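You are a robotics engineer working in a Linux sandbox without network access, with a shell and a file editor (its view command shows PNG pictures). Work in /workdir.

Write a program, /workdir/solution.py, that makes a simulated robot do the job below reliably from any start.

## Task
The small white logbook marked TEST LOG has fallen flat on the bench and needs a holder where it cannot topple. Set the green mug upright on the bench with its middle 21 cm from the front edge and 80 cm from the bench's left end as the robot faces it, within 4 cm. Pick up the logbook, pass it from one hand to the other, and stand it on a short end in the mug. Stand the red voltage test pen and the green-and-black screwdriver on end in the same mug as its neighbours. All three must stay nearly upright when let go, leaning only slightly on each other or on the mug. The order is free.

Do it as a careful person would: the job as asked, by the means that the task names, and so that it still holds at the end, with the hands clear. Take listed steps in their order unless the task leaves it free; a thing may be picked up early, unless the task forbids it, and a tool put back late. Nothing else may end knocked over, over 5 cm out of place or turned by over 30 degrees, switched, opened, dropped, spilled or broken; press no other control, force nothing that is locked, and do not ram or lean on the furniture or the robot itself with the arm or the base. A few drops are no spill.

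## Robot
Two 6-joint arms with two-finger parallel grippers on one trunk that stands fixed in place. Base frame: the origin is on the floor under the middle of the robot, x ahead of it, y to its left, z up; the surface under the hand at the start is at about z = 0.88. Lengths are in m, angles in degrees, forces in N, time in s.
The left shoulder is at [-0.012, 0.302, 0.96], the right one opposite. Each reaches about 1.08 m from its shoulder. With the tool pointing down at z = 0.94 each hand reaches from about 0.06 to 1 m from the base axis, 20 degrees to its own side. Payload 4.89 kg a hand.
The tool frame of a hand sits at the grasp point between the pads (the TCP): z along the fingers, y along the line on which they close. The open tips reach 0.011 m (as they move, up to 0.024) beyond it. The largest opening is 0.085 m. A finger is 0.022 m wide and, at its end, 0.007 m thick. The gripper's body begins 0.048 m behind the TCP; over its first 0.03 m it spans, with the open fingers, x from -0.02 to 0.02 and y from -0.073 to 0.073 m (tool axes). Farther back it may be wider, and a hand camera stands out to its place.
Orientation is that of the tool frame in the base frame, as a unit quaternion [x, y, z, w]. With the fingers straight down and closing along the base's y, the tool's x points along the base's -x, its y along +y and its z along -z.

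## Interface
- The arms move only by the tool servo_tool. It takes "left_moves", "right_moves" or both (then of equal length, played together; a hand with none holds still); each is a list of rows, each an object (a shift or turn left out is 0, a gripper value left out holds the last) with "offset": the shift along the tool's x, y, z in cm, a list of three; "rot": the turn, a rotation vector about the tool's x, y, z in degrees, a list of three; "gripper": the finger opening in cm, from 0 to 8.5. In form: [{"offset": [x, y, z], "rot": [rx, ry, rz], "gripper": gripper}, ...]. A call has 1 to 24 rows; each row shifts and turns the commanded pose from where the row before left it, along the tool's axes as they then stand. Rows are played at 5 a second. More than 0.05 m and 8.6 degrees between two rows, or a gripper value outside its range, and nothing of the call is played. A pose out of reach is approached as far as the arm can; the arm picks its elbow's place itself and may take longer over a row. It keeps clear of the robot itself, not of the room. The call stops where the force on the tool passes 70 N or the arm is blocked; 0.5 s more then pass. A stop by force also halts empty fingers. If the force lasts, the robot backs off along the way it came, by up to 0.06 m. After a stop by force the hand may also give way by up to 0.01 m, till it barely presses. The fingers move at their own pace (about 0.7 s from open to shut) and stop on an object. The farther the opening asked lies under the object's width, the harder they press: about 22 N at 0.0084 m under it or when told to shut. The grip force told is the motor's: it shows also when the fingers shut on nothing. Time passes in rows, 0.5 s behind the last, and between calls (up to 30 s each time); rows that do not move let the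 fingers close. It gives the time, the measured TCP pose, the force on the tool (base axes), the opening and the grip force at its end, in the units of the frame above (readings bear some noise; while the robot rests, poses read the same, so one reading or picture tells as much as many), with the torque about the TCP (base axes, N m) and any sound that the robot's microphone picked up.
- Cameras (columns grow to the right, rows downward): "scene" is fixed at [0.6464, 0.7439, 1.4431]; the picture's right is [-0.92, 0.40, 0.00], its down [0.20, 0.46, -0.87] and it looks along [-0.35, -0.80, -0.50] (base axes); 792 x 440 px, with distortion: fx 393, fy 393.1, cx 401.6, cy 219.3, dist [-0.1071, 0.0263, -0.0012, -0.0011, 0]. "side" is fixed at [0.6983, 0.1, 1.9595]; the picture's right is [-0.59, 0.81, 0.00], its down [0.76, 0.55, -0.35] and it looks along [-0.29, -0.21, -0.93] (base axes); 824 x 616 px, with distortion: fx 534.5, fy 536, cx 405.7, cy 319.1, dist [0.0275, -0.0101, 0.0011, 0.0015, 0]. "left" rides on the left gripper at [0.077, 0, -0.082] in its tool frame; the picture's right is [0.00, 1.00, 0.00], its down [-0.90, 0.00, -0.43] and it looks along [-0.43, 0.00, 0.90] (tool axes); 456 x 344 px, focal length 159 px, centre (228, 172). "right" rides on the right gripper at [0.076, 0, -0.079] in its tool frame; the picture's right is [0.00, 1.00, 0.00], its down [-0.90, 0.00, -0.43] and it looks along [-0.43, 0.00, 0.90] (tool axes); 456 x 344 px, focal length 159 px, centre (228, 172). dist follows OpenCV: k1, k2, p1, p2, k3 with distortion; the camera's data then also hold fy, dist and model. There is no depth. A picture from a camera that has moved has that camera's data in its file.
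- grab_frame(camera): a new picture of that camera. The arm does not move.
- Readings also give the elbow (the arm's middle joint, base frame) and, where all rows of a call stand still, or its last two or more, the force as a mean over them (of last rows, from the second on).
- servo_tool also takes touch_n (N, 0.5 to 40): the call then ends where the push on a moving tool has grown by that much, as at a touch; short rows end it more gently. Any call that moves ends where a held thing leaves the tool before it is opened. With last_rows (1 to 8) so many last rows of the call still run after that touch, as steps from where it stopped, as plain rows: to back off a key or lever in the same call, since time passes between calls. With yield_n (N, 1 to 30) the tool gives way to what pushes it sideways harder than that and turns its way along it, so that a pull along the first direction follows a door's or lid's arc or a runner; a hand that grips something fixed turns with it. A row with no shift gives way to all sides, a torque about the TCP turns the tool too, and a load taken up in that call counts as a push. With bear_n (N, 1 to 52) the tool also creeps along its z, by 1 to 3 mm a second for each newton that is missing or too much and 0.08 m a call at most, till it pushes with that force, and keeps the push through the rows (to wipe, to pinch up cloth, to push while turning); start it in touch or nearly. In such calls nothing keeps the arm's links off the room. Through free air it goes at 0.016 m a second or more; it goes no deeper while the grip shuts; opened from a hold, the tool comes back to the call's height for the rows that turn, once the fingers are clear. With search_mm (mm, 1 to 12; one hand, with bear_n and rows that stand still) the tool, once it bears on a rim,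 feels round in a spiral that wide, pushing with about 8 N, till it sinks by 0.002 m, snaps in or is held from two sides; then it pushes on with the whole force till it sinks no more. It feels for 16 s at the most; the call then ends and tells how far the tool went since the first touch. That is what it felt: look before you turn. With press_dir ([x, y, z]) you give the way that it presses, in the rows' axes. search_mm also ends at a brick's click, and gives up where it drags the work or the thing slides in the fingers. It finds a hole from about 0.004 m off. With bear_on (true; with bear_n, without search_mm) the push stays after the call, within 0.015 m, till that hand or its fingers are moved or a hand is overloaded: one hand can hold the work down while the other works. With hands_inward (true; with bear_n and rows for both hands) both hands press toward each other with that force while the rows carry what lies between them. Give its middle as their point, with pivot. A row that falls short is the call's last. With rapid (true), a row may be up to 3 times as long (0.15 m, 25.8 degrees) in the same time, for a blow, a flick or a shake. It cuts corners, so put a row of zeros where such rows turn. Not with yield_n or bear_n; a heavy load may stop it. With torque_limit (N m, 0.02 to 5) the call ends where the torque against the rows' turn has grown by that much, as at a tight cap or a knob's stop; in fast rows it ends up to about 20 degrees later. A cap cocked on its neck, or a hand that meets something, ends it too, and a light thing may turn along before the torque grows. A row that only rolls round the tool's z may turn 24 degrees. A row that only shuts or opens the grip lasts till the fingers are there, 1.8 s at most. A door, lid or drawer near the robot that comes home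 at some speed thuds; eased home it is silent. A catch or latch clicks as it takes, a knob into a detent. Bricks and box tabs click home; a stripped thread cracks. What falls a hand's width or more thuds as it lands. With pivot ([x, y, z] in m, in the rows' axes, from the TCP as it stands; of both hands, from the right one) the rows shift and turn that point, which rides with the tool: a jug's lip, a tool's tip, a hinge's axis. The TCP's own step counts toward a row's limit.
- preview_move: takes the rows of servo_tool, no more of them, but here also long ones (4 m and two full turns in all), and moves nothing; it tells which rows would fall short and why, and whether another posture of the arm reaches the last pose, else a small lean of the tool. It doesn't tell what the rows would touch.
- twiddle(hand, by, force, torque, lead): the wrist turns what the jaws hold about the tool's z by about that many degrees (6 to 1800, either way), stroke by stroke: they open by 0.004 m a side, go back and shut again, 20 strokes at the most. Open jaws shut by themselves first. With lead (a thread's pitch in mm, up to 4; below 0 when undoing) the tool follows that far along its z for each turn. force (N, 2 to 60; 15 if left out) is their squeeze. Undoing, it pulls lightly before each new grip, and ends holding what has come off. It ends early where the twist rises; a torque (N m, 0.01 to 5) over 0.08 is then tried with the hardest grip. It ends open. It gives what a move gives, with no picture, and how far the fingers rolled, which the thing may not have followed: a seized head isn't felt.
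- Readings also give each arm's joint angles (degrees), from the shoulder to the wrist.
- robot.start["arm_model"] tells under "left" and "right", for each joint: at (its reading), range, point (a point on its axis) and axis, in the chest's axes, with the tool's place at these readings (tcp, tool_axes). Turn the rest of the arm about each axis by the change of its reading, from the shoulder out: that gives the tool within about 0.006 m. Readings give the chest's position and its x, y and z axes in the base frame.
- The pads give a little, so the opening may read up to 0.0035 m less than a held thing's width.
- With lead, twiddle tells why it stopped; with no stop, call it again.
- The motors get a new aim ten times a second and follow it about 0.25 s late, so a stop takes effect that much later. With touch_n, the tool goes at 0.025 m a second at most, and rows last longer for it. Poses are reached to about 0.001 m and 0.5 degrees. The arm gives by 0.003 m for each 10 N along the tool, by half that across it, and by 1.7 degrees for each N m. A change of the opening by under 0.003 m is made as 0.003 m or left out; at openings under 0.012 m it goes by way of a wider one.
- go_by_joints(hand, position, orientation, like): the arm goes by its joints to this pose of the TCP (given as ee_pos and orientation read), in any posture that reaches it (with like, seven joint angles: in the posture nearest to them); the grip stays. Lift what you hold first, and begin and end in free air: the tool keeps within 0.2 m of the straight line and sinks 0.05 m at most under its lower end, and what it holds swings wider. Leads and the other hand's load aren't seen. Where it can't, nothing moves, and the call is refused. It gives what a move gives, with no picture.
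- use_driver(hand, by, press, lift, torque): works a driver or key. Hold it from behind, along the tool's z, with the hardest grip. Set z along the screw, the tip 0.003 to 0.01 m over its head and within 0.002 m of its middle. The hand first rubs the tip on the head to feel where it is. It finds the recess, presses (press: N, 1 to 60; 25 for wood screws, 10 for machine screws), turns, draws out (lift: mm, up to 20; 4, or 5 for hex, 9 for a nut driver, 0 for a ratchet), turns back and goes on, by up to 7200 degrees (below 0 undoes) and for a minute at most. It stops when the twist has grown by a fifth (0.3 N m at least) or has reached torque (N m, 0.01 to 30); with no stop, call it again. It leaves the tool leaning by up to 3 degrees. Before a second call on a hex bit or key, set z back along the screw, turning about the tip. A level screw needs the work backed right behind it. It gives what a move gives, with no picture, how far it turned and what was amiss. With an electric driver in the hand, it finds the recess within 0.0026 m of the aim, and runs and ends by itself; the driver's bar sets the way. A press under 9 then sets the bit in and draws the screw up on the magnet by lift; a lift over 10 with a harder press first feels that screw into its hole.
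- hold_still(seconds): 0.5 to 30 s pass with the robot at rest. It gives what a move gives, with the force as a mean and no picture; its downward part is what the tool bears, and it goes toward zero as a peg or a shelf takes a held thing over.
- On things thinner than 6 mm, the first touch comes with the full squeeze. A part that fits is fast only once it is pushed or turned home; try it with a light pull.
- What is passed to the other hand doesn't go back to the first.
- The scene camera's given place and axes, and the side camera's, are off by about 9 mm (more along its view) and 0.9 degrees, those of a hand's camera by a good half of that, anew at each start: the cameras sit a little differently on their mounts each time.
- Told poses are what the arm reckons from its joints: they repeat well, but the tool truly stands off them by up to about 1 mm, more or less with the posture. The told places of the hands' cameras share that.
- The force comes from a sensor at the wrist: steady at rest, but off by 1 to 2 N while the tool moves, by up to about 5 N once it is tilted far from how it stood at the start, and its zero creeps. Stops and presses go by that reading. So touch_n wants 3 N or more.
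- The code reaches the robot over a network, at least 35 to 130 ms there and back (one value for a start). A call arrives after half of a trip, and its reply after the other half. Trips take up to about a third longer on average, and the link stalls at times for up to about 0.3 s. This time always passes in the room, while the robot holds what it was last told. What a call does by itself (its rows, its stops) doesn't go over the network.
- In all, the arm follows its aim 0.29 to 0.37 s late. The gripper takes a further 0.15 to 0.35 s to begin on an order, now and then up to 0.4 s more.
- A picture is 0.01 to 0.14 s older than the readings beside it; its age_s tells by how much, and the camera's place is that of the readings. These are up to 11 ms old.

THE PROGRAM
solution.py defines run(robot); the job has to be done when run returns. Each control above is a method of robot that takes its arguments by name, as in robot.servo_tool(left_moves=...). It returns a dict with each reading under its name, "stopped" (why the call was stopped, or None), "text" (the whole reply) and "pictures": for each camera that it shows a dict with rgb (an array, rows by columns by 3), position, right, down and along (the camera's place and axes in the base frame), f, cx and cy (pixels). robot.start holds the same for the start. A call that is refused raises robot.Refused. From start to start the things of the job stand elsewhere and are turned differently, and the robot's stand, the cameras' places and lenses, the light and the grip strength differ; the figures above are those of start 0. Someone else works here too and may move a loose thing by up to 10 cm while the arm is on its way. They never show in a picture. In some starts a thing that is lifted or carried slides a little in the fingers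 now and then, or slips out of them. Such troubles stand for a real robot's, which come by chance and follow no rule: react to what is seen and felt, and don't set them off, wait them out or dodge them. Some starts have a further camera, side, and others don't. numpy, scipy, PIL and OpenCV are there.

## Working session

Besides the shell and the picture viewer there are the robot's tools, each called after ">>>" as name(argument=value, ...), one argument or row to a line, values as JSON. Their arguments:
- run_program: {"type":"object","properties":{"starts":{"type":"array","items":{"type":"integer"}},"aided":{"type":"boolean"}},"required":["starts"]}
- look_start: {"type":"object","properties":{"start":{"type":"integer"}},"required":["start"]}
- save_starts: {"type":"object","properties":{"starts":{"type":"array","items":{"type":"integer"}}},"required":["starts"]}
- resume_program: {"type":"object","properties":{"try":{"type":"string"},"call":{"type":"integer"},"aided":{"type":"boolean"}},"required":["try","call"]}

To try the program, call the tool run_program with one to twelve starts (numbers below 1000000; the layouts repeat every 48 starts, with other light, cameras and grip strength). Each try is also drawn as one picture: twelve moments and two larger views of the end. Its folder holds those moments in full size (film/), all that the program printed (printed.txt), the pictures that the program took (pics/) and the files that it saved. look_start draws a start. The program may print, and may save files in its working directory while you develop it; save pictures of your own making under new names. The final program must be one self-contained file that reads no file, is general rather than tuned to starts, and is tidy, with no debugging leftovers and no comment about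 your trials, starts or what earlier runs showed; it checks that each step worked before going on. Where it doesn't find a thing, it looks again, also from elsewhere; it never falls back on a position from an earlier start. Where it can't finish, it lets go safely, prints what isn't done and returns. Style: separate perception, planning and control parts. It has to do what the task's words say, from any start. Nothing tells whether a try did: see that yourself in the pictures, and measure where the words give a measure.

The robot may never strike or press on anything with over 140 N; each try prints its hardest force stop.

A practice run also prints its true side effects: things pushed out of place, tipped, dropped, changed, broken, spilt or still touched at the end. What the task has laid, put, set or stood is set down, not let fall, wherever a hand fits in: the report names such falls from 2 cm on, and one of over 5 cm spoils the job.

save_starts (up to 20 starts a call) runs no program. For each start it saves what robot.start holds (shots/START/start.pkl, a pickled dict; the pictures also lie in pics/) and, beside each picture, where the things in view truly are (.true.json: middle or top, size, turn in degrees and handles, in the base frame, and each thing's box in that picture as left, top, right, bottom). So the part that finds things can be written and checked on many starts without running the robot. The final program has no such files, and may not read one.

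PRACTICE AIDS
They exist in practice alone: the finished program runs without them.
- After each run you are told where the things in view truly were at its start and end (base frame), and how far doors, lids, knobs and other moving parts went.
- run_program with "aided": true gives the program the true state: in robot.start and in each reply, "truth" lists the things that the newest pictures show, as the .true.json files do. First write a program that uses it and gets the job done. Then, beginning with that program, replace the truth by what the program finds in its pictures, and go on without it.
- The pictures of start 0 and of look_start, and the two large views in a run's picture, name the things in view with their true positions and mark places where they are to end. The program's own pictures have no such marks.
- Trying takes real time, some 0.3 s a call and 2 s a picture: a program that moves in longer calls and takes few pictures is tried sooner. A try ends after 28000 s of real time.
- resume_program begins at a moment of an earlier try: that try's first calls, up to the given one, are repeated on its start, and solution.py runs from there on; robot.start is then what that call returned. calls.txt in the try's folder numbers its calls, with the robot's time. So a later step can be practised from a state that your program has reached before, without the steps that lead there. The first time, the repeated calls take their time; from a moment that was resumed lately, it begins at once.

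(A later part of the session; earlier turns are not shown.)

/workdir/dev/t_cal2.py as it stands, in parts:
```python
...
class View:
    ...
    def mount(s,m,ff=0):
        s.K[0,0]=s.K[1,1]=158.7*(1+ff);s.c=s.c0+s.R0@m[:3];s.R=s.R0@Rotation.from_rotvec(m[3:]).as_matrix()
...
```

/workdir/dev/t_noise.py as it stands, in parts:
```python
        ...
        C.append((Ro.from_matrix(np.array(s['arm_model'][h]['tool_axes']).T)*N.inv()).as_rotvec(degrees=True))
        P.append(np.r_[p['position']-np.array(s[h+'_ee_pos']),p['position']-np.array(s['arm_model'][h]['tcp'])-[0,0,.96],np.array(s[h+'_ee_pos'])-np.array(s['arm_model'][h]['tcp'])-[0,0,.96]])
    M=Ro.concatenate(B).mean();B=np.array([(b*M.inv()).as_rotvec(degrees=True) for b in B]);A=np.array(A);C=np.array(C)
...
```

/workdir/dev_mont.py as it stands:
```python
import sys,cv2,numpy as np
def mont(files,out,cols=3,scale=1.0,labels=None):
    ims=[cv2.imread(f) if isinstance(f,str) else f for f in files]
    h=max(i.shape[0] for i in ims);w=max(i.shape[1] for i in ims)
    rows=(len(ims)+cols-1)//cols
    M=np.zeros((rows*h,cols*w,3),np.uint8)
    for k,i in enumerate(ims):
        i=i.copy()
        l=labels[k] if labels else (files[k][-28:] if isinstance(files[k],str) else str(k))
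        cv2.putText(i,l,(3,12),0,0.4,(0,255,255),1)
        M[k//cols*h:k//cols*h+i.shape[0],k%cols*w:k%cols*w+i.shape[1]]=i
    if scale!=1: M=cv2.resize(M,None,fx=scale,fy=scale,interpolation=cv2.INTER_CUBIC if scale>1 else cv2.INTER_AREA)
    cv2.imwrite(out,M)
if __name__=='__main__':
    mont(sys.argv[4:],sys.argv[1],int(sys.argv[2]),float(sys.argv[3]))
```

View /workdir/v/a.png

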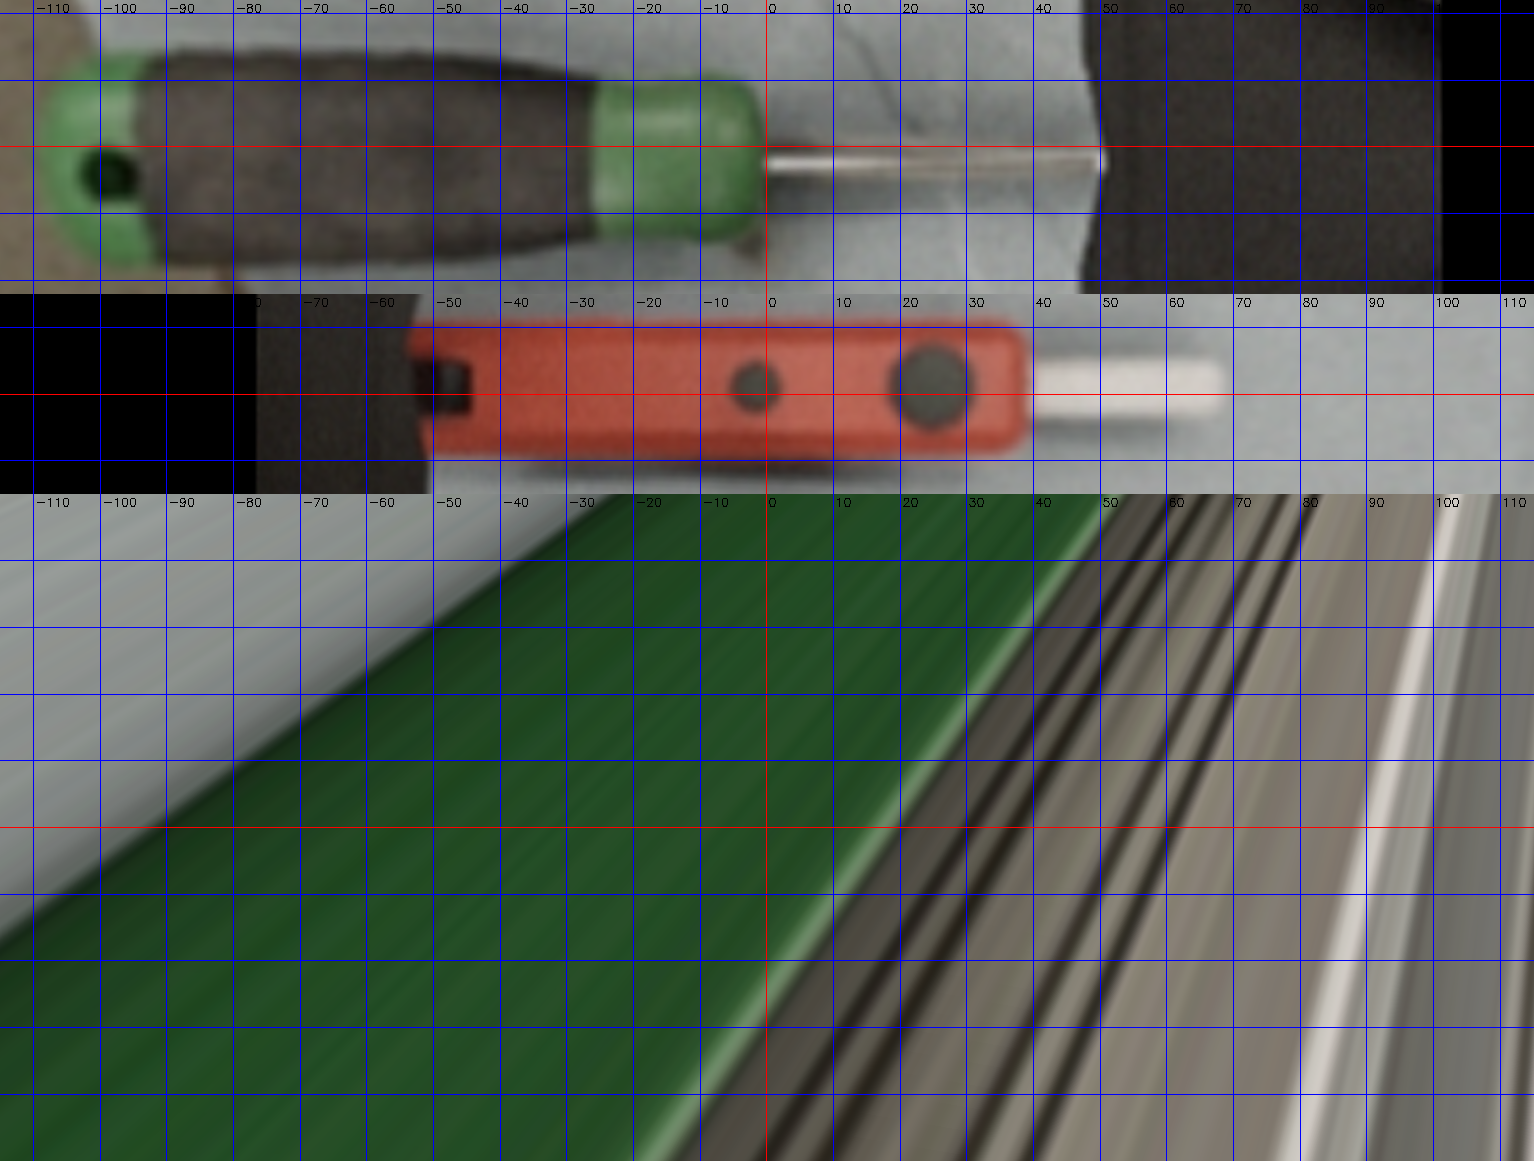

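```bash
cd /workdir; cat > src/a_head.py <<'E'
"""Stand the logbook, the test pen and the screwdriver in the green mug.

The mug is carried to its place by the rim. Each long thing is taken near its
top with the fingers slanted by 45 degrees, so that a quarter turn of the wrist
stands it on end. The logbook changes hands on its way and goes against the back
wall of the mug; the pen and the screwdriver go into the two corners before it.

Parts: shapes and geometry, perception, planning, control, the job.
Lengths are in metres, angles in degrees, poses are 4 x 4 matrices in the base frame.
"""
import itertools
from dataclasses import dataclass

import cv2
import numpy as np
from scipy.optimize import least_squares
from scipy.spatial import ConvexHull, cKDTree
from scipy.spatial.transform import Rotation

BENCH_Z = 0.88
GOAL_FROM_FRONT = 0.21
GOAL_FROM_LEFT = 0.80
UP = np.array([0.0, 0.0, 1.0])
SIDES = {"left": 1.0, "right": -1.0}


class Setback(Exception):
    """A step did not work out; it may be tried again."""


class Dropped(Setback):
    """The held thing has left the fingers."""


# =============================================================================
# Geometry and shapes
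# =============================================================================

def heading(yaw):
    return np.array([np.cos(np.radians(yaw)), np.sin(np.radians(yaw)), 0.0])


def wrapped(angle):
    return (angle + 180.0) % 360.0 - 180.0


def turn(vector):
    """Rotation matrix of a rotation vector in degrees."""
    return Rotation.from_rotvec(vector, degrees=True).as_matrix()


def turn_vector(rotation):
    return Rotation.from_matrix(rotation).as_rotvec(degrees=True)


def axes(yaw, pitch=0.0):
    """Axes with z down and x along the heading, then z pitched up toward the heading."""
    ahead = heading(yaw)
    cos, sin = np.cos(np.radians(pitch)), np.sin(np.radians(pitch))
    x, z = cos * ahead + sin * UP, sin * ahead - cos * UP
    return np.column_stack([x, np.cross(z, x), z])


def pose(position=(0.0, 0.0, 0.0), rotation=None):
    result = np.eye(4)
    result[:3, 3] = position
    if rotation is not None:
        result[:3, :3] = rotation
    return result


def apply(frame, points):
    return np.asarray(points) @ frame[:3, :3].T + frame[:3, 3]


def shifted(frame, shift):
    return pose(frame[:3, 3] + shift, frame[:3, :3])


def yaw_of(frame):
    """The yaw of `axes`, read from the y axis."""
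    return np.degrees(np.arctan2(frame[0, 1], -frame[1, 1]))


def lean_of(frame):
    """How far a thing is from standing on its foot."""
    return np.degrees(np.arccos(np.clip(-frame[2, 2], -1.0, 1.0)))


def ring(radius, height, count=24):
    angles = np.linspace(0.0, 2.0 * np.pi, count, endpoint=False)
    return np.column_stack([radius * np.cos(angles), radius * np.sin(angles), np.full(count, -height)])


def lathed(*profile, count=24):
    """Corners of a round body, from (height, radius) pairs."""
    return np.vstack([ring(radius, height, count) for height, radius in profile])


def block(thickness, width, low, high, bevel):
    """Corners of a box with bevelled edges."""
    half = np.array([thickness, width, high - low]) / 2.0
    signs = np.array(list(itertools.product((-1.0, 1.0), repeat=3)))
    corners = np.vstack([signs * (half - bevel * (1.0 - face)) for face in np.eye(3)])
    return corners - [0.0, 0.0, (low + high) / 2.0]


class Part:
    """A convex piece of a thing, in one paint."""

    def __init__(self, paint, corners):
        self.paint = paint
        self.corners = corners
        self.planes = np.unique(ConvexHull(corners).equations.round(7), axis=0)


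@dataclass(frozen=True, eq=False)
class Shape:
    """A thing's own frame sits in its foot, with z pointing out of the foot.

    Standing, its axes are axes(yaw); lying, they are axes(yaw, 90). Heights count from the foot.
    """
    name: str
    parts: tuple
    length: float
    width: float
    thickness: float
    balance: float = 0.0       # height at which it is carried level
    hold: float = 0.0          # height at which it is held to be stood up
    hold_width: float = 0.0
    marks: tuple = ()          # (paint, from, to, width) of the patches seen on it as it lies

    def point(self, frame, height):
        return apply(frame, [0.0, 0.0, -height])

    def lying(self, middle, yaw):
        foot = np.array([middle[0], middle[1], BENCH_Z + self.thickness / 2.0])
        return pose(foot + self.length / 2.0 * heading(yaw), axes(yaw, 90.0))

    def middle(self, frame):
        return self.point(frame, self.length / 2.0)


MUG_RADIUS = 0.039
MUG_BORE = 0.0345
MUG_HEIGHT = 0.095
MUG_FLOOR = 0.007
MUG_HANDLE = np.array([[0.046, 0.0, -0.081], [0.057, 0.0, -0.079], [0.067, 0.0, -0.070], [0.072, 0.0, -0.056],
                       [0.068, 0.0, -0.041], [0.058, 0.0, -0.031], [0.046, 0.0, -0.026]])

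MUG = Shape("mug", (
    Part("green", lathed((0.0, 0.034), (0.002, 0.037), (0.007, MUG_RADIUS), (0.093, MUG_RADIUS), count=40)),
    Part("lining", lathed((0.0935, 0.038), (MUG_HEIGHT, 0.038), count=40)),
), length=MUG_HEIGHT, width=2.0 * MUG_RADIUS, thickness=2.0 * MUG_RADIUS)

LOGBOOK = Shape("logbook", (Part("pale", block(0.012, 0.060, 0.0, 0.140, 0.0005)),),
                length=0.140, width=0.060, thickness=0.012, balance=0.070, hold=0.117, hold_width=0.060,
                marks=(("pale", 0.003, 0.137, 0.054),))

PEN = Shape("test pen", (Part("red", block(0.016, 0.020, 0.030, 0.135, 0.002)),),
            length=0.135, width=0.020, thickness=0.016, balance=0.078, hold=0.117, hold_width=0.020,
            marks=(("red", 0.032, 0.133, 0.016),))

SCREWDRIVER = Shape("screwdriver", (
    Part("green", lathed((0.0, 0.005), (0.002, 0.0095), (0.006, 0.013), (0.012, 0.015), (0.017, 0.0153))),
    Part("dark", lathed((0.017, 0.0153), (0.052, 0.0155), (0.066, 0.0143), (0.079, 0.0118))),
    Part("green", lathed((0.079, 0.0115), (0.096, 0.012), (0.101, 0.010), (0.104, 0.006))),
), length=0.204, width=0.031, thickness=0.031, balance=0.058, hold=0.128, hold_width=0.006,
    marks=(("green", 0.002, 0.016, 0.020), ("dark", 0.020, 0.076, 0.022), ("green", 0.082, 0.102, 0.018)))

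LONG_THINGS = (LOGBOOK, PEN, SCREWDRIVER)


def mug_pose(place, handle_yaw):
    return pose([place[0], place[1], BENCH_Z], axes(handle_yaw))
E
cat > src/b_perception.py <<'E'


# =============================================================================
# Perception
# =============================================================================

def ramp(value, low, high):
    return np.clip((value - low) / (high - low), 0.0, 1.0)


class Grid:
    """A level raster: rows run along x, columns along y."""

    def __init__(self, x_span, y_span, step):
        self.origin = np.array([x_span[0], y_span[0]])
        self.step = step
        self.shape = (round((x_span[1] - x_span[0]) / step), round((y_span[1] - y_span[0]) / step))

    def place(self, cells):
        return self.origin + self.step * np.asarray(cells)


class View:
    """A hand camera's picture, with its geometry and its paints told apart against the bench's colour."""

    def __init__(self, picture, mount):
        self.rgb = picture["rgb"].astype(np.float32)
        self.told_position = np.array(picture["position"], dtype=float)
        told = np.column_stack([picture["right"], picture["down"], picture["along"]])
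        self.told_axes = Rotation.from_matrix(told).as_matrix()
        self.lens = np.array([[picture["f"], 0.0, picture["cx"] - 0.5],
                              [0.0, picture["f"], picture["cy"] - 0.5], [0.0, 0.0, 1.0]])
        self.set_mount(mount)
        self._sort_paints()

    def set_mount(self, mount):
        """Correct the told pose by a shift and a turn in the camera's own axes."""
        self.position = self.told_position + self.told_axes @ mount[:3]
        self.axes = self.told_axes @ turn(mount[3:6])

    def project(self, points):
        rays = (points - self.position) @ self.axes @ self.lens.T
        return rays[..., :2] / np.maximum(rays[..., 2:], 1e-3)

    def rays(self, pixels):
        return np.column_stack([pixels, np.ones(len(pixels))]) @ np.linalg.inv(self.lens).T @ self.axes.T

    def on_level(self, pixels, z):
        rays = self.rays(pixels)
        return self.position + rays * (z - self.position[2]) / rays[:, 2:]

    def shows(self, pixels, border=1):
        height, width = self.rgb.shape[:2]
        return np.all((pixels >= border) & (pixels <= [width - 1 - border, height - 1 - border]), axis=-1)

    @staticmethod
    def read(image, pixels):
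        """The image's values at an array of pixels of one or two dimensions."""
        table = np.atleast_2d(pixels[..., 0]), np.atleast_2d(pixels[..., 1])
        values = cv2.remap(image, *(half.astype(np.float32) for half in table), cv2.INTER_LINEAR)
        return values.reshape(pixels.shape[:-1] + image.shape[2:])

    def from_above(self, image, grid, z):
        """The image as it falls on a level plane; zero where the camera does not see."""
        corner = np.append(grid.origin, z) - self.position
        to_pixels = self.lens @ self.axes.T @ np.column_stack([[0.0, grid.step, 0.0], [grid.step, 0.0, 0.0], corner])
        flat = cv2.warpPerspective(image.astype(np.float32), to_pixels, grid.shape[::-1],
                                   flags=cv2.INTER_LINEAR | cv2.WARP_INVERSE_MAP)
        rows, columns = np.ogrid[:grid.shape[0], :grid.shape[1]]
        flat[to_pixels[2] @ [0, 0, 1] + to_pixels[2, 0] * columns + to_pixels[2, 1] * rows < 0.02] = 0.0
        return flat

    def _bench_colour(self, smooth):
        """The usual colour of the bright pixels that look at the bench within the arms' reach."""
        pixels = np.mgrid[0:smooth.shape[1]:6, 0:smooth.shape[0]:6].reshape(2, -1).T
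        spots = self.on_level(pixels, BENCH_Z)
        near = (self.rays(pixels)[:, 2] < 0.0) & (np.abs(spots[:, 0] - 0.55) < 0.15) & (np.abs(spots[:, 1]) < 0.7)
        colours = smooth[pixels[:, 1], pixels[:, 0]]
        colours = colours[near] if near.sum() > 50 else colours
        colours = colours[colours.sum(axis=1) >= 0.75 * np.percentile(colours.sum(axis=1), 75)]
        warmth = colours[:, 0] / (colours[:, 1] + 1.0)
        return np.median(colours[warmth <= np.percentile(warmth, 30) + 0.03], axis=0)

    def _sort_paints(self):
        smooth = cv2.GaussianBlur(self.rgb, (0, 0), 0.8)
        bench = self._bench_colour(smooth)
        ratio = np.log((smooth + 10.0) / (bench + 10.0))
        red, blue, light = ratio[..., 0] - ratio[..., 1], ratio[..., 2] - ratio[..., 1], ratio.mean(axis=2)
        self.tone = (smooth / bench).astype(np.float32)
        green = ramp(-red, 0.05, 0.14) * ramp(-blue, 0.06, 0.16)
        warm = ramp(red + 0.2 * blue, 0.012, 0.032) * ramp(-red, -0.22, -0.15)
        paints = {
            "green": green,
            "red": ramp(red, 0.22, 0.42) * ramp(blue, -0.45, -0.3),
            "dark": ramp(-light, 0.45, 0.7) * ramp(red, -0.08, -0.02) * ramp(-red, -0.3, -0.2),
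            "pale": warm * ramp(light, -0.85, -0.65),
            "bright": ramp(light, 0.04, 0.12),
            "lining": ramp(red, -0.1, -0.03) * ramp(light, -1.2, -0.9),
        }
        self.paint = {name: image.astype(np.float32) for name, image in paints.items()}
        self.bare = self._bare_bench(red, blue, light)

    @staticmethod
    def _bare_bench(red, blue, light):
        """Pixels that show the empty bench top, its shadows and small stains included."""
        shade = np.minimum(light, 0.0)
        other = (np.abs(red + 0.02 * shade) > 0.036 - 0.02 * shade) | (blue > 0.05) | (blue < -0.06 + 0.2 * shade)
        other |= (light < -0.55) | (light > 0.2)
        other = cv2.morphologyEx(other.astype(np.uint8), cv2.MORPH_CLOSE, np.ones((3, 3), np.uint8))
        _, labels, stats, _ = cv2.connectedComponentsWithStats(other)
        large = stats[:, cv2.CC_STAT_AREA] > 70
        large[0] = False
        return ~large[labels]


# ----------------------------------------------------------------------------- camera mounts

def bench_texture(view, grid, z):
    """Stains and scratches of the bare bench seen from above, and where they are valid."""
    inner = cv2.erode(view.bare.astype(np.uint8), np.ones((7, 7), np.uint8), borderValue=0)
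    valid = (view.from_above(inner, grid, z) > 0.99).astype(np.float32)
    grey = view.from_above(np.log(view.rgb.mean(axis=2) + 10.0), grid, z) * valid
    fine, coarse = (cv2.GaussianBlur(grey, (0, 0), blur) / (cv2.GaussianBlur(valid, (0, 0), blur) + 1e-6)
                    for blur in (1.2, 5.0))
    return (fine - coarse) * valid, valid.astype(np.uint8)


def peak_offset(before, top, after):
    """Where the parabola through three samples peaks, relative to the middle one."""
    return np.clip(0.5 * (after - before) / np.maximum(2.0 * top - before - after, 1e-9), -1.0, 1.0)


def match_bench_marks(views, grid, z, reach, half=12):
    """Rows of (first view, second view, pixel in the first, pixel in the second)."""
    textures, valids = zip(*(bench_texture(view, grid, z) for view in views))
    valids = [cv2.erode(valid, np.ones((2 * half - 5, 2 * half - 5), np.uint8)) for valid in valids]
    wide = half + reach
    matches = []
    for first, texture in enumerate(textures):
        mask = np.pad(valids[first][wide:-wide, wide:-wide], wide)
        marks = cv2.goodFeaturesToTrack(texture, 40, 0.01, 15, mask=mask, blockSize=13)
        for column, row in ([] if marks is None else marks.reshape(-1, 2).astype(int)):
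            patch = texture[row - half:row + half + 1, column - half:column + half + 1]
            for second, other in enumerate(textures):
                if second == first or not valids[second][row, column]:
                    continue
                area = other[row - wide:row + wide + 1, column - wide:column + wide + 1]
                score = cv2.matchTemplate(area, patch, cv2.TM_CCOEFF_NORMED)
                _, top, _, (j, i) = cv2.minMaxLoc(score)
                if top < 0.7 or min(i, j) == 0 or max(i, j) == 2 * reach:
                    continue
                found = (row + i - reach + peak_offset(*score[i - 1:i + 2, j]),
                         column + j - reach + peak_offset(*score[i, j - 1:j + 2]))
                matches.append([first, second, *views[first].project(np.append(grid.place((row, column)), z)),
                                *views[second].project(np.append(grid.place(found), z))])
    return np.array(matches).reshape(-1, 6)


def calibrate_mount(views, spot):
    """How a camera sits on its hand, from views of one patch of bench; None if they share too few marks."""
    grid = Grid((spot[0] - 0.25, spot[0] + 0.22), (spot[1] - 0.32, spot[1] + 0.32), 0.001)
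    spread = np.array([0.005, 0.005, 0.008, 0.6, 0.6, 0.6, 0.001])
    guess = np.zeros(7)

    def misfit(values, matches):
        gaps = np.zeros((len(matches), 3))
        for index, view in enumerate(views):
            view.set_mount(values)
            first, second = matches[:, 0] == index, matches[:, 1] == index
            gaps[first] += view.on_level(matches[first, 2:4], BENCH_Z + values[6])
            gaps[second] -= view.on_level(matches[second, 4:6], BENCH_Z + values[6])
        return np.concatenate([gaps[:, :2].ravel() / 0.0007, values / spread])

    for reach in (20, 6):
        for view in views:
            view.set_mount(guess)
        matches = match_bench_marks(views, grid, BENCH_Z + guess[6], reach)
        if len(matches) < 40:
            return None
        for loss in ("soft_l1", "cauchy"):
            guess = least_squares(misfit, guess, loss=loss, x_scale=spread, args=(matches,)).x
    return guess[:6] if np.median(np.abs(misfit(guess, matches))) < 1.5 else None


# ----------------------------------------------------------------------------- the bench

@dataclass
class Bench:
    corner: np.ndarray      # the front left corner
    yaw: float              # heading from the front edge toward the back

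    def spot(self, from_front, from_left, height=0.0):
        return self.corner + from_front * heading(self.yaw) + from_left * heading(self.yaw - 90.0) + height * UP

    def depth(self, points):
        return (points - self.corner) @ heading(self.yaw)


def find_bench(views):
    """The bench's front edge and left end, or None if the views do not show both."""
    grid = Grid((0.15, 0.65), (-0.6, 1.3), 0.002)
    bare = np.max([view.from_above(view.bare, grid, BENCH_Z) for view in views], axis=0) > 0.5
    seen = np.max([view.from_above(np.ones_like(view.bare), grid, BENCH_Z) for view in views], axis=0) > 0.5
    bare = cv2.morphologyEx(bare.astype(np.uint8), cv2.MORPH_OPEN, np.ones((9, 9), np.uint8))
    count, labels, stats, _ = cv2.connectedComponentsWithStats(bare, connectivity=4)
    if count < 2:
        return None
    top = labels == 1 + np.argmax(stats[1:, cv2.CC_STAT_AREA])
    columns = np.flatnonzero(top.any(axis=0))
    front = grid.place(np.column_stack([top[:, columns].argmax(axis=0) - 0.5, columns]))
    line = least_squares(lambda p: p[0] + p[1] * front[:, 1] - front[:, 0], [np.median(front[:, 0]), 0.0],
                         loss="cauchy", f_scale=0.004)
    if (np.abs(line.fun) < 0.008).sum() * grid.step < 0.6:
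        return None
    yaw = -np.degrees(np.arctan(line.x[1]))
    origin = np.array([line.x[0], 0.0, BENCH_Z])
    rows = np.flatnonzero(top.any(axis=1))
    ends = np.column_stack([rows, grid.shape[1] - top[rows, ::-1].argmax(axis=1)])
    depth = (grid.place(ends) - origin[:2]) @ heading(yaw)[:2]
    ends = ends[(depth > 0.01) & (depth < 0.12)]
    if len(ends) < 20 or seen[ends[:, 0], np.minimum(ends[:, 1] + 15, grid.shape[1] - 1)].mean() < 0.5:
        return None
    left = np.percentile((grid.place(ends) - origin[:2]) @ heading(yaw + 90.0)[:2], 75)
    return Bench(origin + left * heading(yaw + 90.0), yaw)


def outline_mask(view, shape, frame):
    """The pixels that a thing covers, with a rim for its shadow and its thin ends."""
    mask = np.zeros(view.bare.shape, np.uint8)
    solids = [part.corners for part in shape.parts]
    solids.append(np.vstack([MUG_HANDLE + [0.004, side, 0.0] for side in (-0.006, 0.006)]) if shape is MUG
                  else lathed((0.0, 0.005), (shape.length, 0.005), count=6))
    for corners in solids:
        points = apply(frame, corners)
        if ((points - view.position) @ view.axes[:, 2]).min() > 0.03:
            cv2.fillConvexPoly(mask, cv2.convexHull(view.project(points).round().astype(np.int32)), 1)
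    return cv2.dilate(mask, np.ones((7, 7), np.uint8)) > 0


class Clutter:
    """Space above the bench that no view has shown to be empty, the things of the job left out."""

    LEVELS = np.arange(0.0, 0.13, 0.01)
    BACK_DEPTH = 0.5
    BACK_HEIGHT = 0.4

    def __init__(self, bench):
        self.bench = bench
        left = bench.corner[1]
        self.grid = Grid((bench.corner[0] + 0.015, bench.corner[0] + self.BACK_DEPTH), (left - 1.8, left), 0.005)
        self.free = np.zeros((len(self.LEVELS), *self.grid.shape), bool)
        self._tree = None

    def carve(self, view, things):
        empty = view.bare.copy()
        for shape, frame in things.items():
            empty |= outline_mask(view, shape, frame)
        for layer, level in zip(self.free, self.LEVELS):
            layer |= view.from_above(empty, self.grid, BENCH_Z + level) > 0.9
        self._tree = None

    def distance(self, points):
        if self._tree is None:
            solid = np.logical_and.accumulate(~self.free, axis=0)
            solid &= cv2.morphologyEx(solid[0].astype(np.uint8), cv2.MORPH_OPEN, np.ones((2, 2), np.uint8)) > 0
            cells = np.argwhere(solid)
            heights = BENCH_Z + 0.005 + self.LEVELS[cells[:, 0]]
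            self._tree = cKDTree(np.column_stack([self.grid.place(cells[:, 1:]), heights]))
        near = self._tree.query(points, distance_upper_bound=0.12)[0] - self.grid.step / 2.0
        back = np.maximum(self.BACK_DEPTH - self.bench.depth(points), points[..., 2] - BENCH_Z - self.BACK_HEIGHT)
        return np.minimum(near, back)


# ----------------------------------------------------------------------------- fitting shapes

def hidden_by(part, frame, eye, points):
    """Which points the part hides from the eye."""
    inverse = np.linalg.inv(frame)
    eye, points = apply(inverse, eye), apply(inverse, points)
    start = part.planes[:, :3] @ eye + part.planes[:, 3] + 0.0004
    slope = (points - eye) @ part.planes[:, :3].T
    crossing = -start / np.where(np.abs(slope) < 1e-12, 1e-12, slope)
    enter = np.where(slope < 0.0, crossing, 0.0).max(axis=1)
    leave = np.where(slope < 0.0, 1.0, crossing).min(axis=1)
    return enter < np.minimum(leave, 0.995)


def outline_samples(view, part, frame, blockers, spacing=2.5):
    """Visible points on a part's outline, in the thing's frame, with their outward normals in the picture."""
    corners = apply(frame, part.corners)
    if ((corners - view.position) @ view.axes[:, 2]).min() < 0.02:
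        return np.zeros((0, 3)), np.zeros((0, 2))
    pixels = view.project(corners)
    loop = cv2.convexHull(pixels.astype(np.float32), returnPoints=False).ravel()
    following = np.roll(loop, -1)
    sides = pixels[following] - pixels[loop]
    lengths = np.maximum(np.linalg.norm(sides, axis=1), 1e-9)
    ends = np.cumsum(lengths)
    along = np.linspace(0.0, ends[-1], int(np.clip(ends[-1] / spacing, 8, 200)), endpoint=False)
    side = np.searchsorted(ends, along, side="right")
    share = (1.0 - (ends[side] - along) / lengths[side])[:, None]
    points = (1.0 - share) * part.corners[loop[side]] + share * part.corners[following[side]]
    normals = sides[side, ::-1] * [1.0, -1.0] / lengths[side, None]
    placed = apply(frame, points)
    visible = view.shows(view.project(placed), border=4)
    for other, other_frame in blockers:
        if other is not part:
            visible &= ~hidden_by(other, other_frame, view.position, placed)
    return points[visible], normals[visible]


def find_edges(view, paint, pixels, normals, reach):
    """How far along each normal the paint ends, and whether it clearly does."""
    steps = np.arange(-reach - 2.0, reach + 2.1, 0.5)
    lines = pixels[:, None] + steps[:, None] * normals[:, None]
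    tone, member = view.read(view.tone, lines), view.read(view.paint[paint], lines)
    change = (tone[:, 5:-3] - tone[:, 3:-5])
    grey = change.mean(axis=2, keepdims=True)
    contrast = np.sqrt(grey[..., 0] ** 2 + 4.0 * ((change - grey) ** 2).sum(axis=2))
    border = np.maximum(member[:, :-8], member[:, 1:-7]) * (1.0 - np.minimum(member[:, 8:], member[:, 7:-1]))
    peaks = (contrast[:, 1:-1] >= contrast[:, :-2]) & (contrast[:, 1:-1] >= contrast[:, 2:])
    offsets = steps[5:-5]
    score = peaks * border[:, 1:-1] * np.sqrt(ramp(contrast[:, 1:-1], 0.01, 0.08))
    best = (score * (1.0 - 0.3 * (offsets / reach) ** 2)).argmax(axis=1)
    rows = np.arange(len(pixels))
    refined = offsets[best] + 0.5 * peak_offset(*(contrast[rows, best + k] for k in range(3)))
    return refined, score[rows, best] > 0.25


@dataclass
class Fit:
    frame: np.ndarray
    support: float       # the share of the visible outline that was found where it should be


def fit_shape(shape, views, guess, spread, about=0.0, others=(), reaches=(10, 6, 3, 3)):
    """Move a shape until its outline meets the edges in the views.

    `spread` is how far it may be from the guess: shifts along and turns about its own
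    axes, the turns taken at the height `about`. `others` are (shape, pose) pairs that may hide it.
    """
    spread = np.asarray(spread, dtype=float)
    pivot = pose([0.0, 0.0, -about])
    fixed = [(part, frame) for other, frame in others for part in other.parts]

    def placed(values):
        change = values * spread
        return guess @ pivot @ pose(change[:3], turn(change[3:])) @ np.linalg.inv(pivot)

    def misses(values, edges):
        frame = placed(values)
        return np.concatenate([np.einsum("ij,ij->i", view.project(apply(frame, points)), normals) - wanted
                               for view, points, normals, wanted in edges])

    values, support = np.zeros(6), 0.0
    for reach in reaches:
        frame = placed(values)
        edges, looked = [], 0
        for view, part in itertools.product(views, shape.parts):
            points, normals = outline_samples(view, part, frame, fixed + [(own, frame) for own in shape.parts])
            if len(points):
                pixels = view.project(apply(frame, points))
                offsets, clear = find_edges(view, part.paint, pixels, normals, reach)
                wanted = np.einsum("ij,ij->i", pixels, normals) + offsets
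                edges.append((view, points[clear], normals[clear], wanted[clear]))
                looked += len(points)
        if sum(len(edge[1]) for edge in edges) < 8:
            return Fit(frame, 0.0)
        slack = max(0.7, reach / 4.0)

        def cost(trial):
            miss = misses(trial, edges) / slack
            return np.concatenate([0.5 * np.sign(miss) * np.sqrt(np.log1p(miss ** 2)), trial])

        values = least_squares(cost, values, max_nfev=12).x
        support = (np.abs(misses(values, edges)) < 1.2).sum() / looked
    return Fit(placed(values), support)


# ----------------------------------------------------------------------------- finding things

def lying_template(shape, yaw, step):
    """Per paint, a kernel that sums to one where the thing lies about the kernel's middle."""
    size = int((shape.length / 2.0 + 0.03) / step)
    cells = np.mgrid[-size:size + 1, -size:size + 1].transpose(1, 2, 0) * step
    height = shape.length / 2.0 - cells @ heading(yaw)[:2]
    across = np.abs(cells @ heading(yaw + 90.0)[:2])

    def patch(low, high, width):
        return ((height >= low) & (height <= high) & (across <= width / 2.0)).astype(np.float32)

    low, high = shape.marks[0][1], shape.marks[-1][2]
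    around = patch(low - 0.024, high + 0.024, shape.width + 0.04) - patch(low - 0.012, high + 0.012, shape.width + 0.018)
    kernels = {paint: -around / around.sum() for paint, *_ in shape.marks}
    for paint, *extent in shape.marks:
        inside = patch(*extent)
        kernels[paint] = kernels[paint] + inside / inside.sum() / len(shape.marks)
    return kernels


def lying_candidates(shape, view, bench, count=3):
    """Poses at which the thing may lie flat on the bench, the likeliest first."""
    left = bench.corner[1]
    grid = Grid((bench.corner[0] - 0.06, bench.corner[0] + 0.56),
                (max(view.position[1] - 0.6, left - 1.8), min(view.position[1] + 0.6, left)), 0.004)
    maps = {paint: view.from_above(view.paint[paint], grid, BENCH_Z + 0.7 * shape.thickness)
            for paint, *_ in shape.marks}
    yaws = np.arange(0.0, 360.0 if len(shape.marks) > 1 else 180.0, 7.5)
    scores = np.array([sum(cv2.filter2D(maps[paint], -1, kernel, borderType=cv2.BORDER_CONSTANT)
                           for paint, kernel in lying_template(shape, yaw, grid.step).items()) for yaw in yaws])
    best = scores.max(axis=0)
    candidates = []
    while len(candidates) < count and best.max() > 0.35:
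        row, column = np.unravel_index(best.argmax(), best.shape)
        candidates.append(shape.lying(grid.place((row, column)), yaws[scores[:, row, column].argmax()]))
        best[max(row - 12, 0):row + 13, max(column - 12, 0):column + 13] = 0.0
    return candidates


def paint_along(views, paint, frame, low, high, across=0.0, lift=0.0):
    """The mean of a paint on a line along a thing, over the views that show the line."""
    points = apply(frame, [[lift, across, -height] for height in np.linspace(low, high, 9)])
    values = [view.read(view.paint[paint], view.project(points)).mean()
              for view in views if view.shows(view.project(points)).all()]
    return np.mean(values) if values else 0.0


def reversed_end(shape, frame):
    """The same outline with the other end as the foot."""
    low, high = (-extreme([part.corners[:, 2] for part in shape.parts]) for extreme in (np.max, np.min))
    middle = pose([0.0, 0.0, -(low + high) / 2.0])
    return frame @ middle @ pose(rotation=turn([180.0, 0.0, 0.0])) @ np.linalg.inv(middle)


def tip_first(views, frame):
    """The pen's pose with the white tip as its foot."""
    def tip_whiteness(option):
        beside = np.mean([paint_along(views, "bright", option, 0.005, 0.024, across) for across in (-0.012, 0.012)])
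        return paint_along(views, "bright", option, 0.005, 0.024, lift=0.002) - 0.5 * beside

    return max((frame, reversed_end(PEN, frame)), key=tip_whiteness)


def fit_lying(shape, views, guess, others=(), reaches=(10, 6, 3, 3)):
    return fit_shape(shape, views, guess, [0.0005, 0.02, 0.02, 20.0, 0.05, 0.05], shape.balance, others, reaches)


def find_lying(shape, views, bench):
    """The best supported pose of a thing lying flat on the bench, or None."""
    fits = []
    for view in views:
        for guess in lying_candidates(shape, view, bench):
            fit = fit_lying(shape, [view], guess, reaches=(5, 3, 3))
            paints = [paint_along([view], paint, fit.frame, low, high, across * width, 0.4 * shape.thickness)
                      for paint, low, high, width in shape.marks for across in (-0.35, 0.35)]
            fits.append(Fit(fit.frame, fit.support * min(1.0, np.mean(paints) / 0.6)))
    fits = [fit for fit in fits if fit.support > 0.5]
    if not fits:
        return None

    def agrees(one, other):
        return np.linalg.norm(shape.point(one.frame, shape.balance) - shape.point(other.frame, shape.balance)) < 0.04

    best = max(fits, key=lambda one: one.support + 0.3 * sum(other.support for other in fits if agrees(one, other)))
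    frame = fit_lying(shape, views, best.frame, reaches=(4, 3)).frame
    return tip_first(views, frame) if shape is PEN else frame


def mug_candidates(view, bench, count=3):
    """Places at which the mug may stand: a green wall under a mouth that is not green."""
    grid = Grid((bench.corner[0], bench.corner[0] + 0.5), (view.position[1] - 0.55, view.position[1] + 0.55), 0.006)
    feet = grid.place(np.argwhere(np.ones(grid.shape)))
    feet = np.column_stack([feet, np.full(len(feet), BENCH_Z)])
    toward = (view.position - feet) * [1.0, 1.0, 0.0]
    toward /= np.maximum(np.linalg.norm(toward, axis=1, keepdims=True), 1e-6)
    across = np.cross(UP, toward)

    def mean_paint(paint, offsets):
        offsets = np.array(offsets)
        points = feet[:, None] + offsets[:, :1] * toward[:, None] + offsets[:, 1:2] * across[:, None] + offsets[:, 2:] * UP
        return view.read(view.paint[paint], view.project(points)).mean(axis=1)

    wall = [[*MUG_RADIUS * heading(angle)[:2], height] for angle in (-40, -20, 0, 20, 40) for height in (0.015, 0.045, 0.075)]
    mouth = [[*0.024 * heading(angle)[:2], MUG_HEIGHT] for angle in range(0, 360, 45)]
    beside = [[0.0, side * 0.052, height] for side in (-1, 1) for height in (0.01, 0.05, 0.09)]
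    score = mean_paint("green", wall) * mean_paint("lining", mouth) - 0.7 * mean_paint("green", beside)
    places = []
    while len(places) < count and score.max() > 0.35:
        places.append(feet[score.argmax()])
        score[np.linalg.norm(feet - places[-1], axis=1) < 0.06] = 0.0
    return places


def fit_mug(views, guess, others=(), reaches=(10, 6, 3, 3)):
    fit = fit_shape(MUG, views, guess, [0.02, 0.02, 0.001, 0.02, 0.02, 0.0], others=others, reaches=reaches)
    return Fit(mug_pose(fit.frame[:3, 3], yaw_of(guess)), fit.support)


def find_handle(views, place):
    """The heading of the mug's handle: the one whose visible arc is green."""
    yaws = np.arange(0.0, 360.0, 5.0)
    points = np.vstack([apply(mug_pose(place, yaw), MUG_HANDLE) for yaw in yaws])
    score = np.zeros(len(points))
    for view in views:
        pixels = view.project(points)
        beyond = view.position + 3.0 * (points - view.position)
        clear = view.shows(pixels) & ~hidden_by(MUG.parts[0], mug_pose(place, 0.0), view.position, beyond)
        green, bare = view.read(view.paint["green"], pixels), view.read(view.bare.astype(np.float32), pixels)
        score += clear * (green - 0.5 * bare)
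    score = score.reshape(len(yaws), -1).sum(axis=1)
    return yaws[np.argmax(score + np.roll(score, 1) + np.roll(score, -1))]


def find_mug(views, bench):
    """The best supported pose of the mug standing on the bench, or None."""
    fits = [fit_mug([view], mug_pose(place, 0.0), reaches=(5, 3, 3))
            for view in views for place in mug_candidates(view, bench)]
    best = max(fits, key=lambda fit: fit.support, default=None)
    if best is None or best.support < 0.45:
        return None
    place = fit_mug(views, best.frame, reaches=(4, 3)).frame[:3, 3]
    return mug_pose(place, find_handle(views, place))
E
cat > dev/common.py <<'E'
import sys,pickle,json,glob,time,importlib.util,warnings
sys.path.insert(0,'/workdir')
import numpy as np,cv2
from dev_mont import mont
np.set_printoptions(precision=2,suppress=True,linewidth=160)
def load(*parts):
    import types
    m=types.ModuleType('sol');sys.modules['sol']=m
    exec(compile(''.join(open(f).read() for f in sorted(glob.glob('/workdir/src/*.py')) if not parts or f.split('/')[-1][0] in parts),'sol','exec'),m.__dict__);return m
TN={'mug':'mug','logbook':'fire test logbook','test pen':'voltage test pen','screwdriver':'cross screwdriver'}
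def err(S,shape,frame,t):
    if frame is None: return None
    if shape is S.MUG:
        c=np.array(t['centre'])-0.019*S.heading(t['yaw']);return np.r_[(frame[:2,3]-c[:2])*1e3,S.wrapped(S.yaw_of(frame)-t['yaw'])]
    y=t['yaw']+(180 if shape is S.SCREWDRIVER else 0);d=S.wrapped(S.yaw_of(frame)-y)
    if shape is S.LOGBOOK:d=(d+90)%180-90
    e=shape.middle(frame)-t['centre'];return np.r_[e@S.heading(y)*1e3,e@S.heading(y+90)*1e3,d]
def overlay(S,view,items,scale=3,crop=None):
    im=cv2.resize(view.rgb[...,::-1].astype('u1'),None,fx=scale,fy=scale,interpolation=cv2.INTER_CUBIC);allp=[]
    for shape,frame in items:
        if frame is None: continue
        bl=[(p,f) for s,f in items if f is not None for p in s.parts]
        for part in shape.parts:
            pts,n=S.outline_samples(view,part,frame,bl)
            if not len(pts):continue
            px=view.project(S.apply(frame,pts));off,ok=S.find_edges(view,part.paint,px,n,3);allp.append(px)
            for p,nn,o,k in zip(px,n,off,ok):
                q=((p+.5)*scale).astype(int);cv2.circle(im,tuple(q.tolist()),1,(0,255,255) if k and abs(o)<1.2 else (255,0,255),-1)
    if crop and allp:
        c=((np.vstack(allp).min(0)+np.vstack(allp).max(0))/2*scale).astype(int);x=np.clip(c[0]-crop//2,0,im.shape[1]-crop);y=np.clip(c[1]-crop//2,0,im.shape[0]-crop);im=im[y:y+crop,x:x+crop]
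    elif crop: im=im[:crop,:crop]
    return im
E
cat > dev/t_find.py <<'E'
from common import *
S=load('a','b');ims=[];bims=[]
for st in(1,5,7):
    log=pickle.load(open(f'runs/005_start{st}/log.pkl','rb'));V={};T={}
    for c,r,l in log:
        for t in r['truth']:T[t['name']]=t
    t0=time.time()
    for h,s in(('left',1),('right',-1)):
        V[h]=[S.View(r['pictures'][h],np.zeros(6)) for c,r,l in log if c==h]
        m=S.calibrate_mount(V[h][3:8],(.54,s*.18));print(st,h,m[:3]*1e3,m[3:])
        for v in V[h]:v.set_mount(m)
    sv=V['left'][:3]+V['right'][:3];print('t',time.time()-t0)
    b=S.find_bench(sv);print(b,np.array(T['repair bench top']['top'])+[-.38,.9,0],time.time()-t0)
    f=S.find_mug(sv,b);print('mug',err(S,S.MUG,f,T['mug']),time.time()-t0);things={S.MUG:f}
    for sh in S.LONG_THINGS:
        f=S.find_lying(sh,sv,b);print(sh.name,err(S,sh,f,T[TN[sh.name]]),time.time()-t0);things[sh]=f
    C=S.Clutter(b)
    for v in V['left'][:8]+V['right'][:8]:C.carve(v,{k:f for k,f in things.items() if f is not None})
    H=np.logical_and.accumulate(~C.free,0).sum(0);bims.append(cv2.resize(cv2.applyColorMap((H*19).astype('u1'),cv2.COLORMAP_JET),None,fx=3,fy=3,interpolation=0))
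    for sh,v in((S.MUG,V['right'][2]),(S.MUG,V['right'][4]),(S.SCREWDRIVER,V['right'][4]),(S.LOGBOOK,V['left'][3]),(S.PEN,V['left'][3])): ims.append(overlay(S,v,[(sh,things[sh])],4,340))
mont(ims,'v/a.png',5);mont(bims,'v/b.png',1)
E
python3 dev/t_find.py
```

```text
1 left [-4.19  0.19  1.47] [ 0.44 -0.27 -0.1 ]
1 right [ 0.5  -1.29  0.94] [-0.38 -0.27 -0.03]
t 1.343557357788086
Bench(corner=array([0.4 , 0.85, 0.88]), yaw=np.float64(-0.03036815647524565)) [0.4  0.85 0.88] 1.3901772499084473
mug [-0.32 -1.67 -0.  ] 1.9801254272460938
logbook [ 0.86 -0.27  0.19] 2.759981393814087
test pen [ 1.53 -0.86  0.18] 3.5305898189544678
screwdriver [ 2.34  0.26 -0.03] 5.64899206161499
5 left [-0.25 -0.4  13.55] [0.46 0.09 0.38]
5 right [  0.95   1.9  -10.88] [ 0.04 -0.29 -0.11]
t 1.173766851425171
Bench(corner=array([0.35, 0.8 , 0.88]), yaw=np.float64(0.1395467789620977)) [0.35 0.8  0.88] 1.1983270645141602
mug None 1.6409151554107666
logbook [-0.39 -1.42 -0.79] 2.428264617919922
test pen [-0.82  0.01  0.12] 3.238339900970459
screwdriver [ 1.38 -0.55 -0.35] 5.240191221237183
7 left [-1.21 -3.    3.77] [ 0.59  0.2  -0.11]
7 right [-0.74  3.59  5.67] [-0.53  0.1   0.28]
t 1.2034823894500732
Bench(corner=array([0.4 , 0.9 , 0.88]), yaw=np.float64(-0.016840212389124656)) [0.4  0.9  0.88] 1.2393534183502197
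mug [ 0.18 -1.12 -1.  ] 1.709346055984497
logbook [-1.99  0.47 -0.36] 2.5553171634674072
test pen [0.44 1.67 0.57] 3.465550661087036
screwdriver [ 1.85  1.01 -0.63] 5.56799840927124
```

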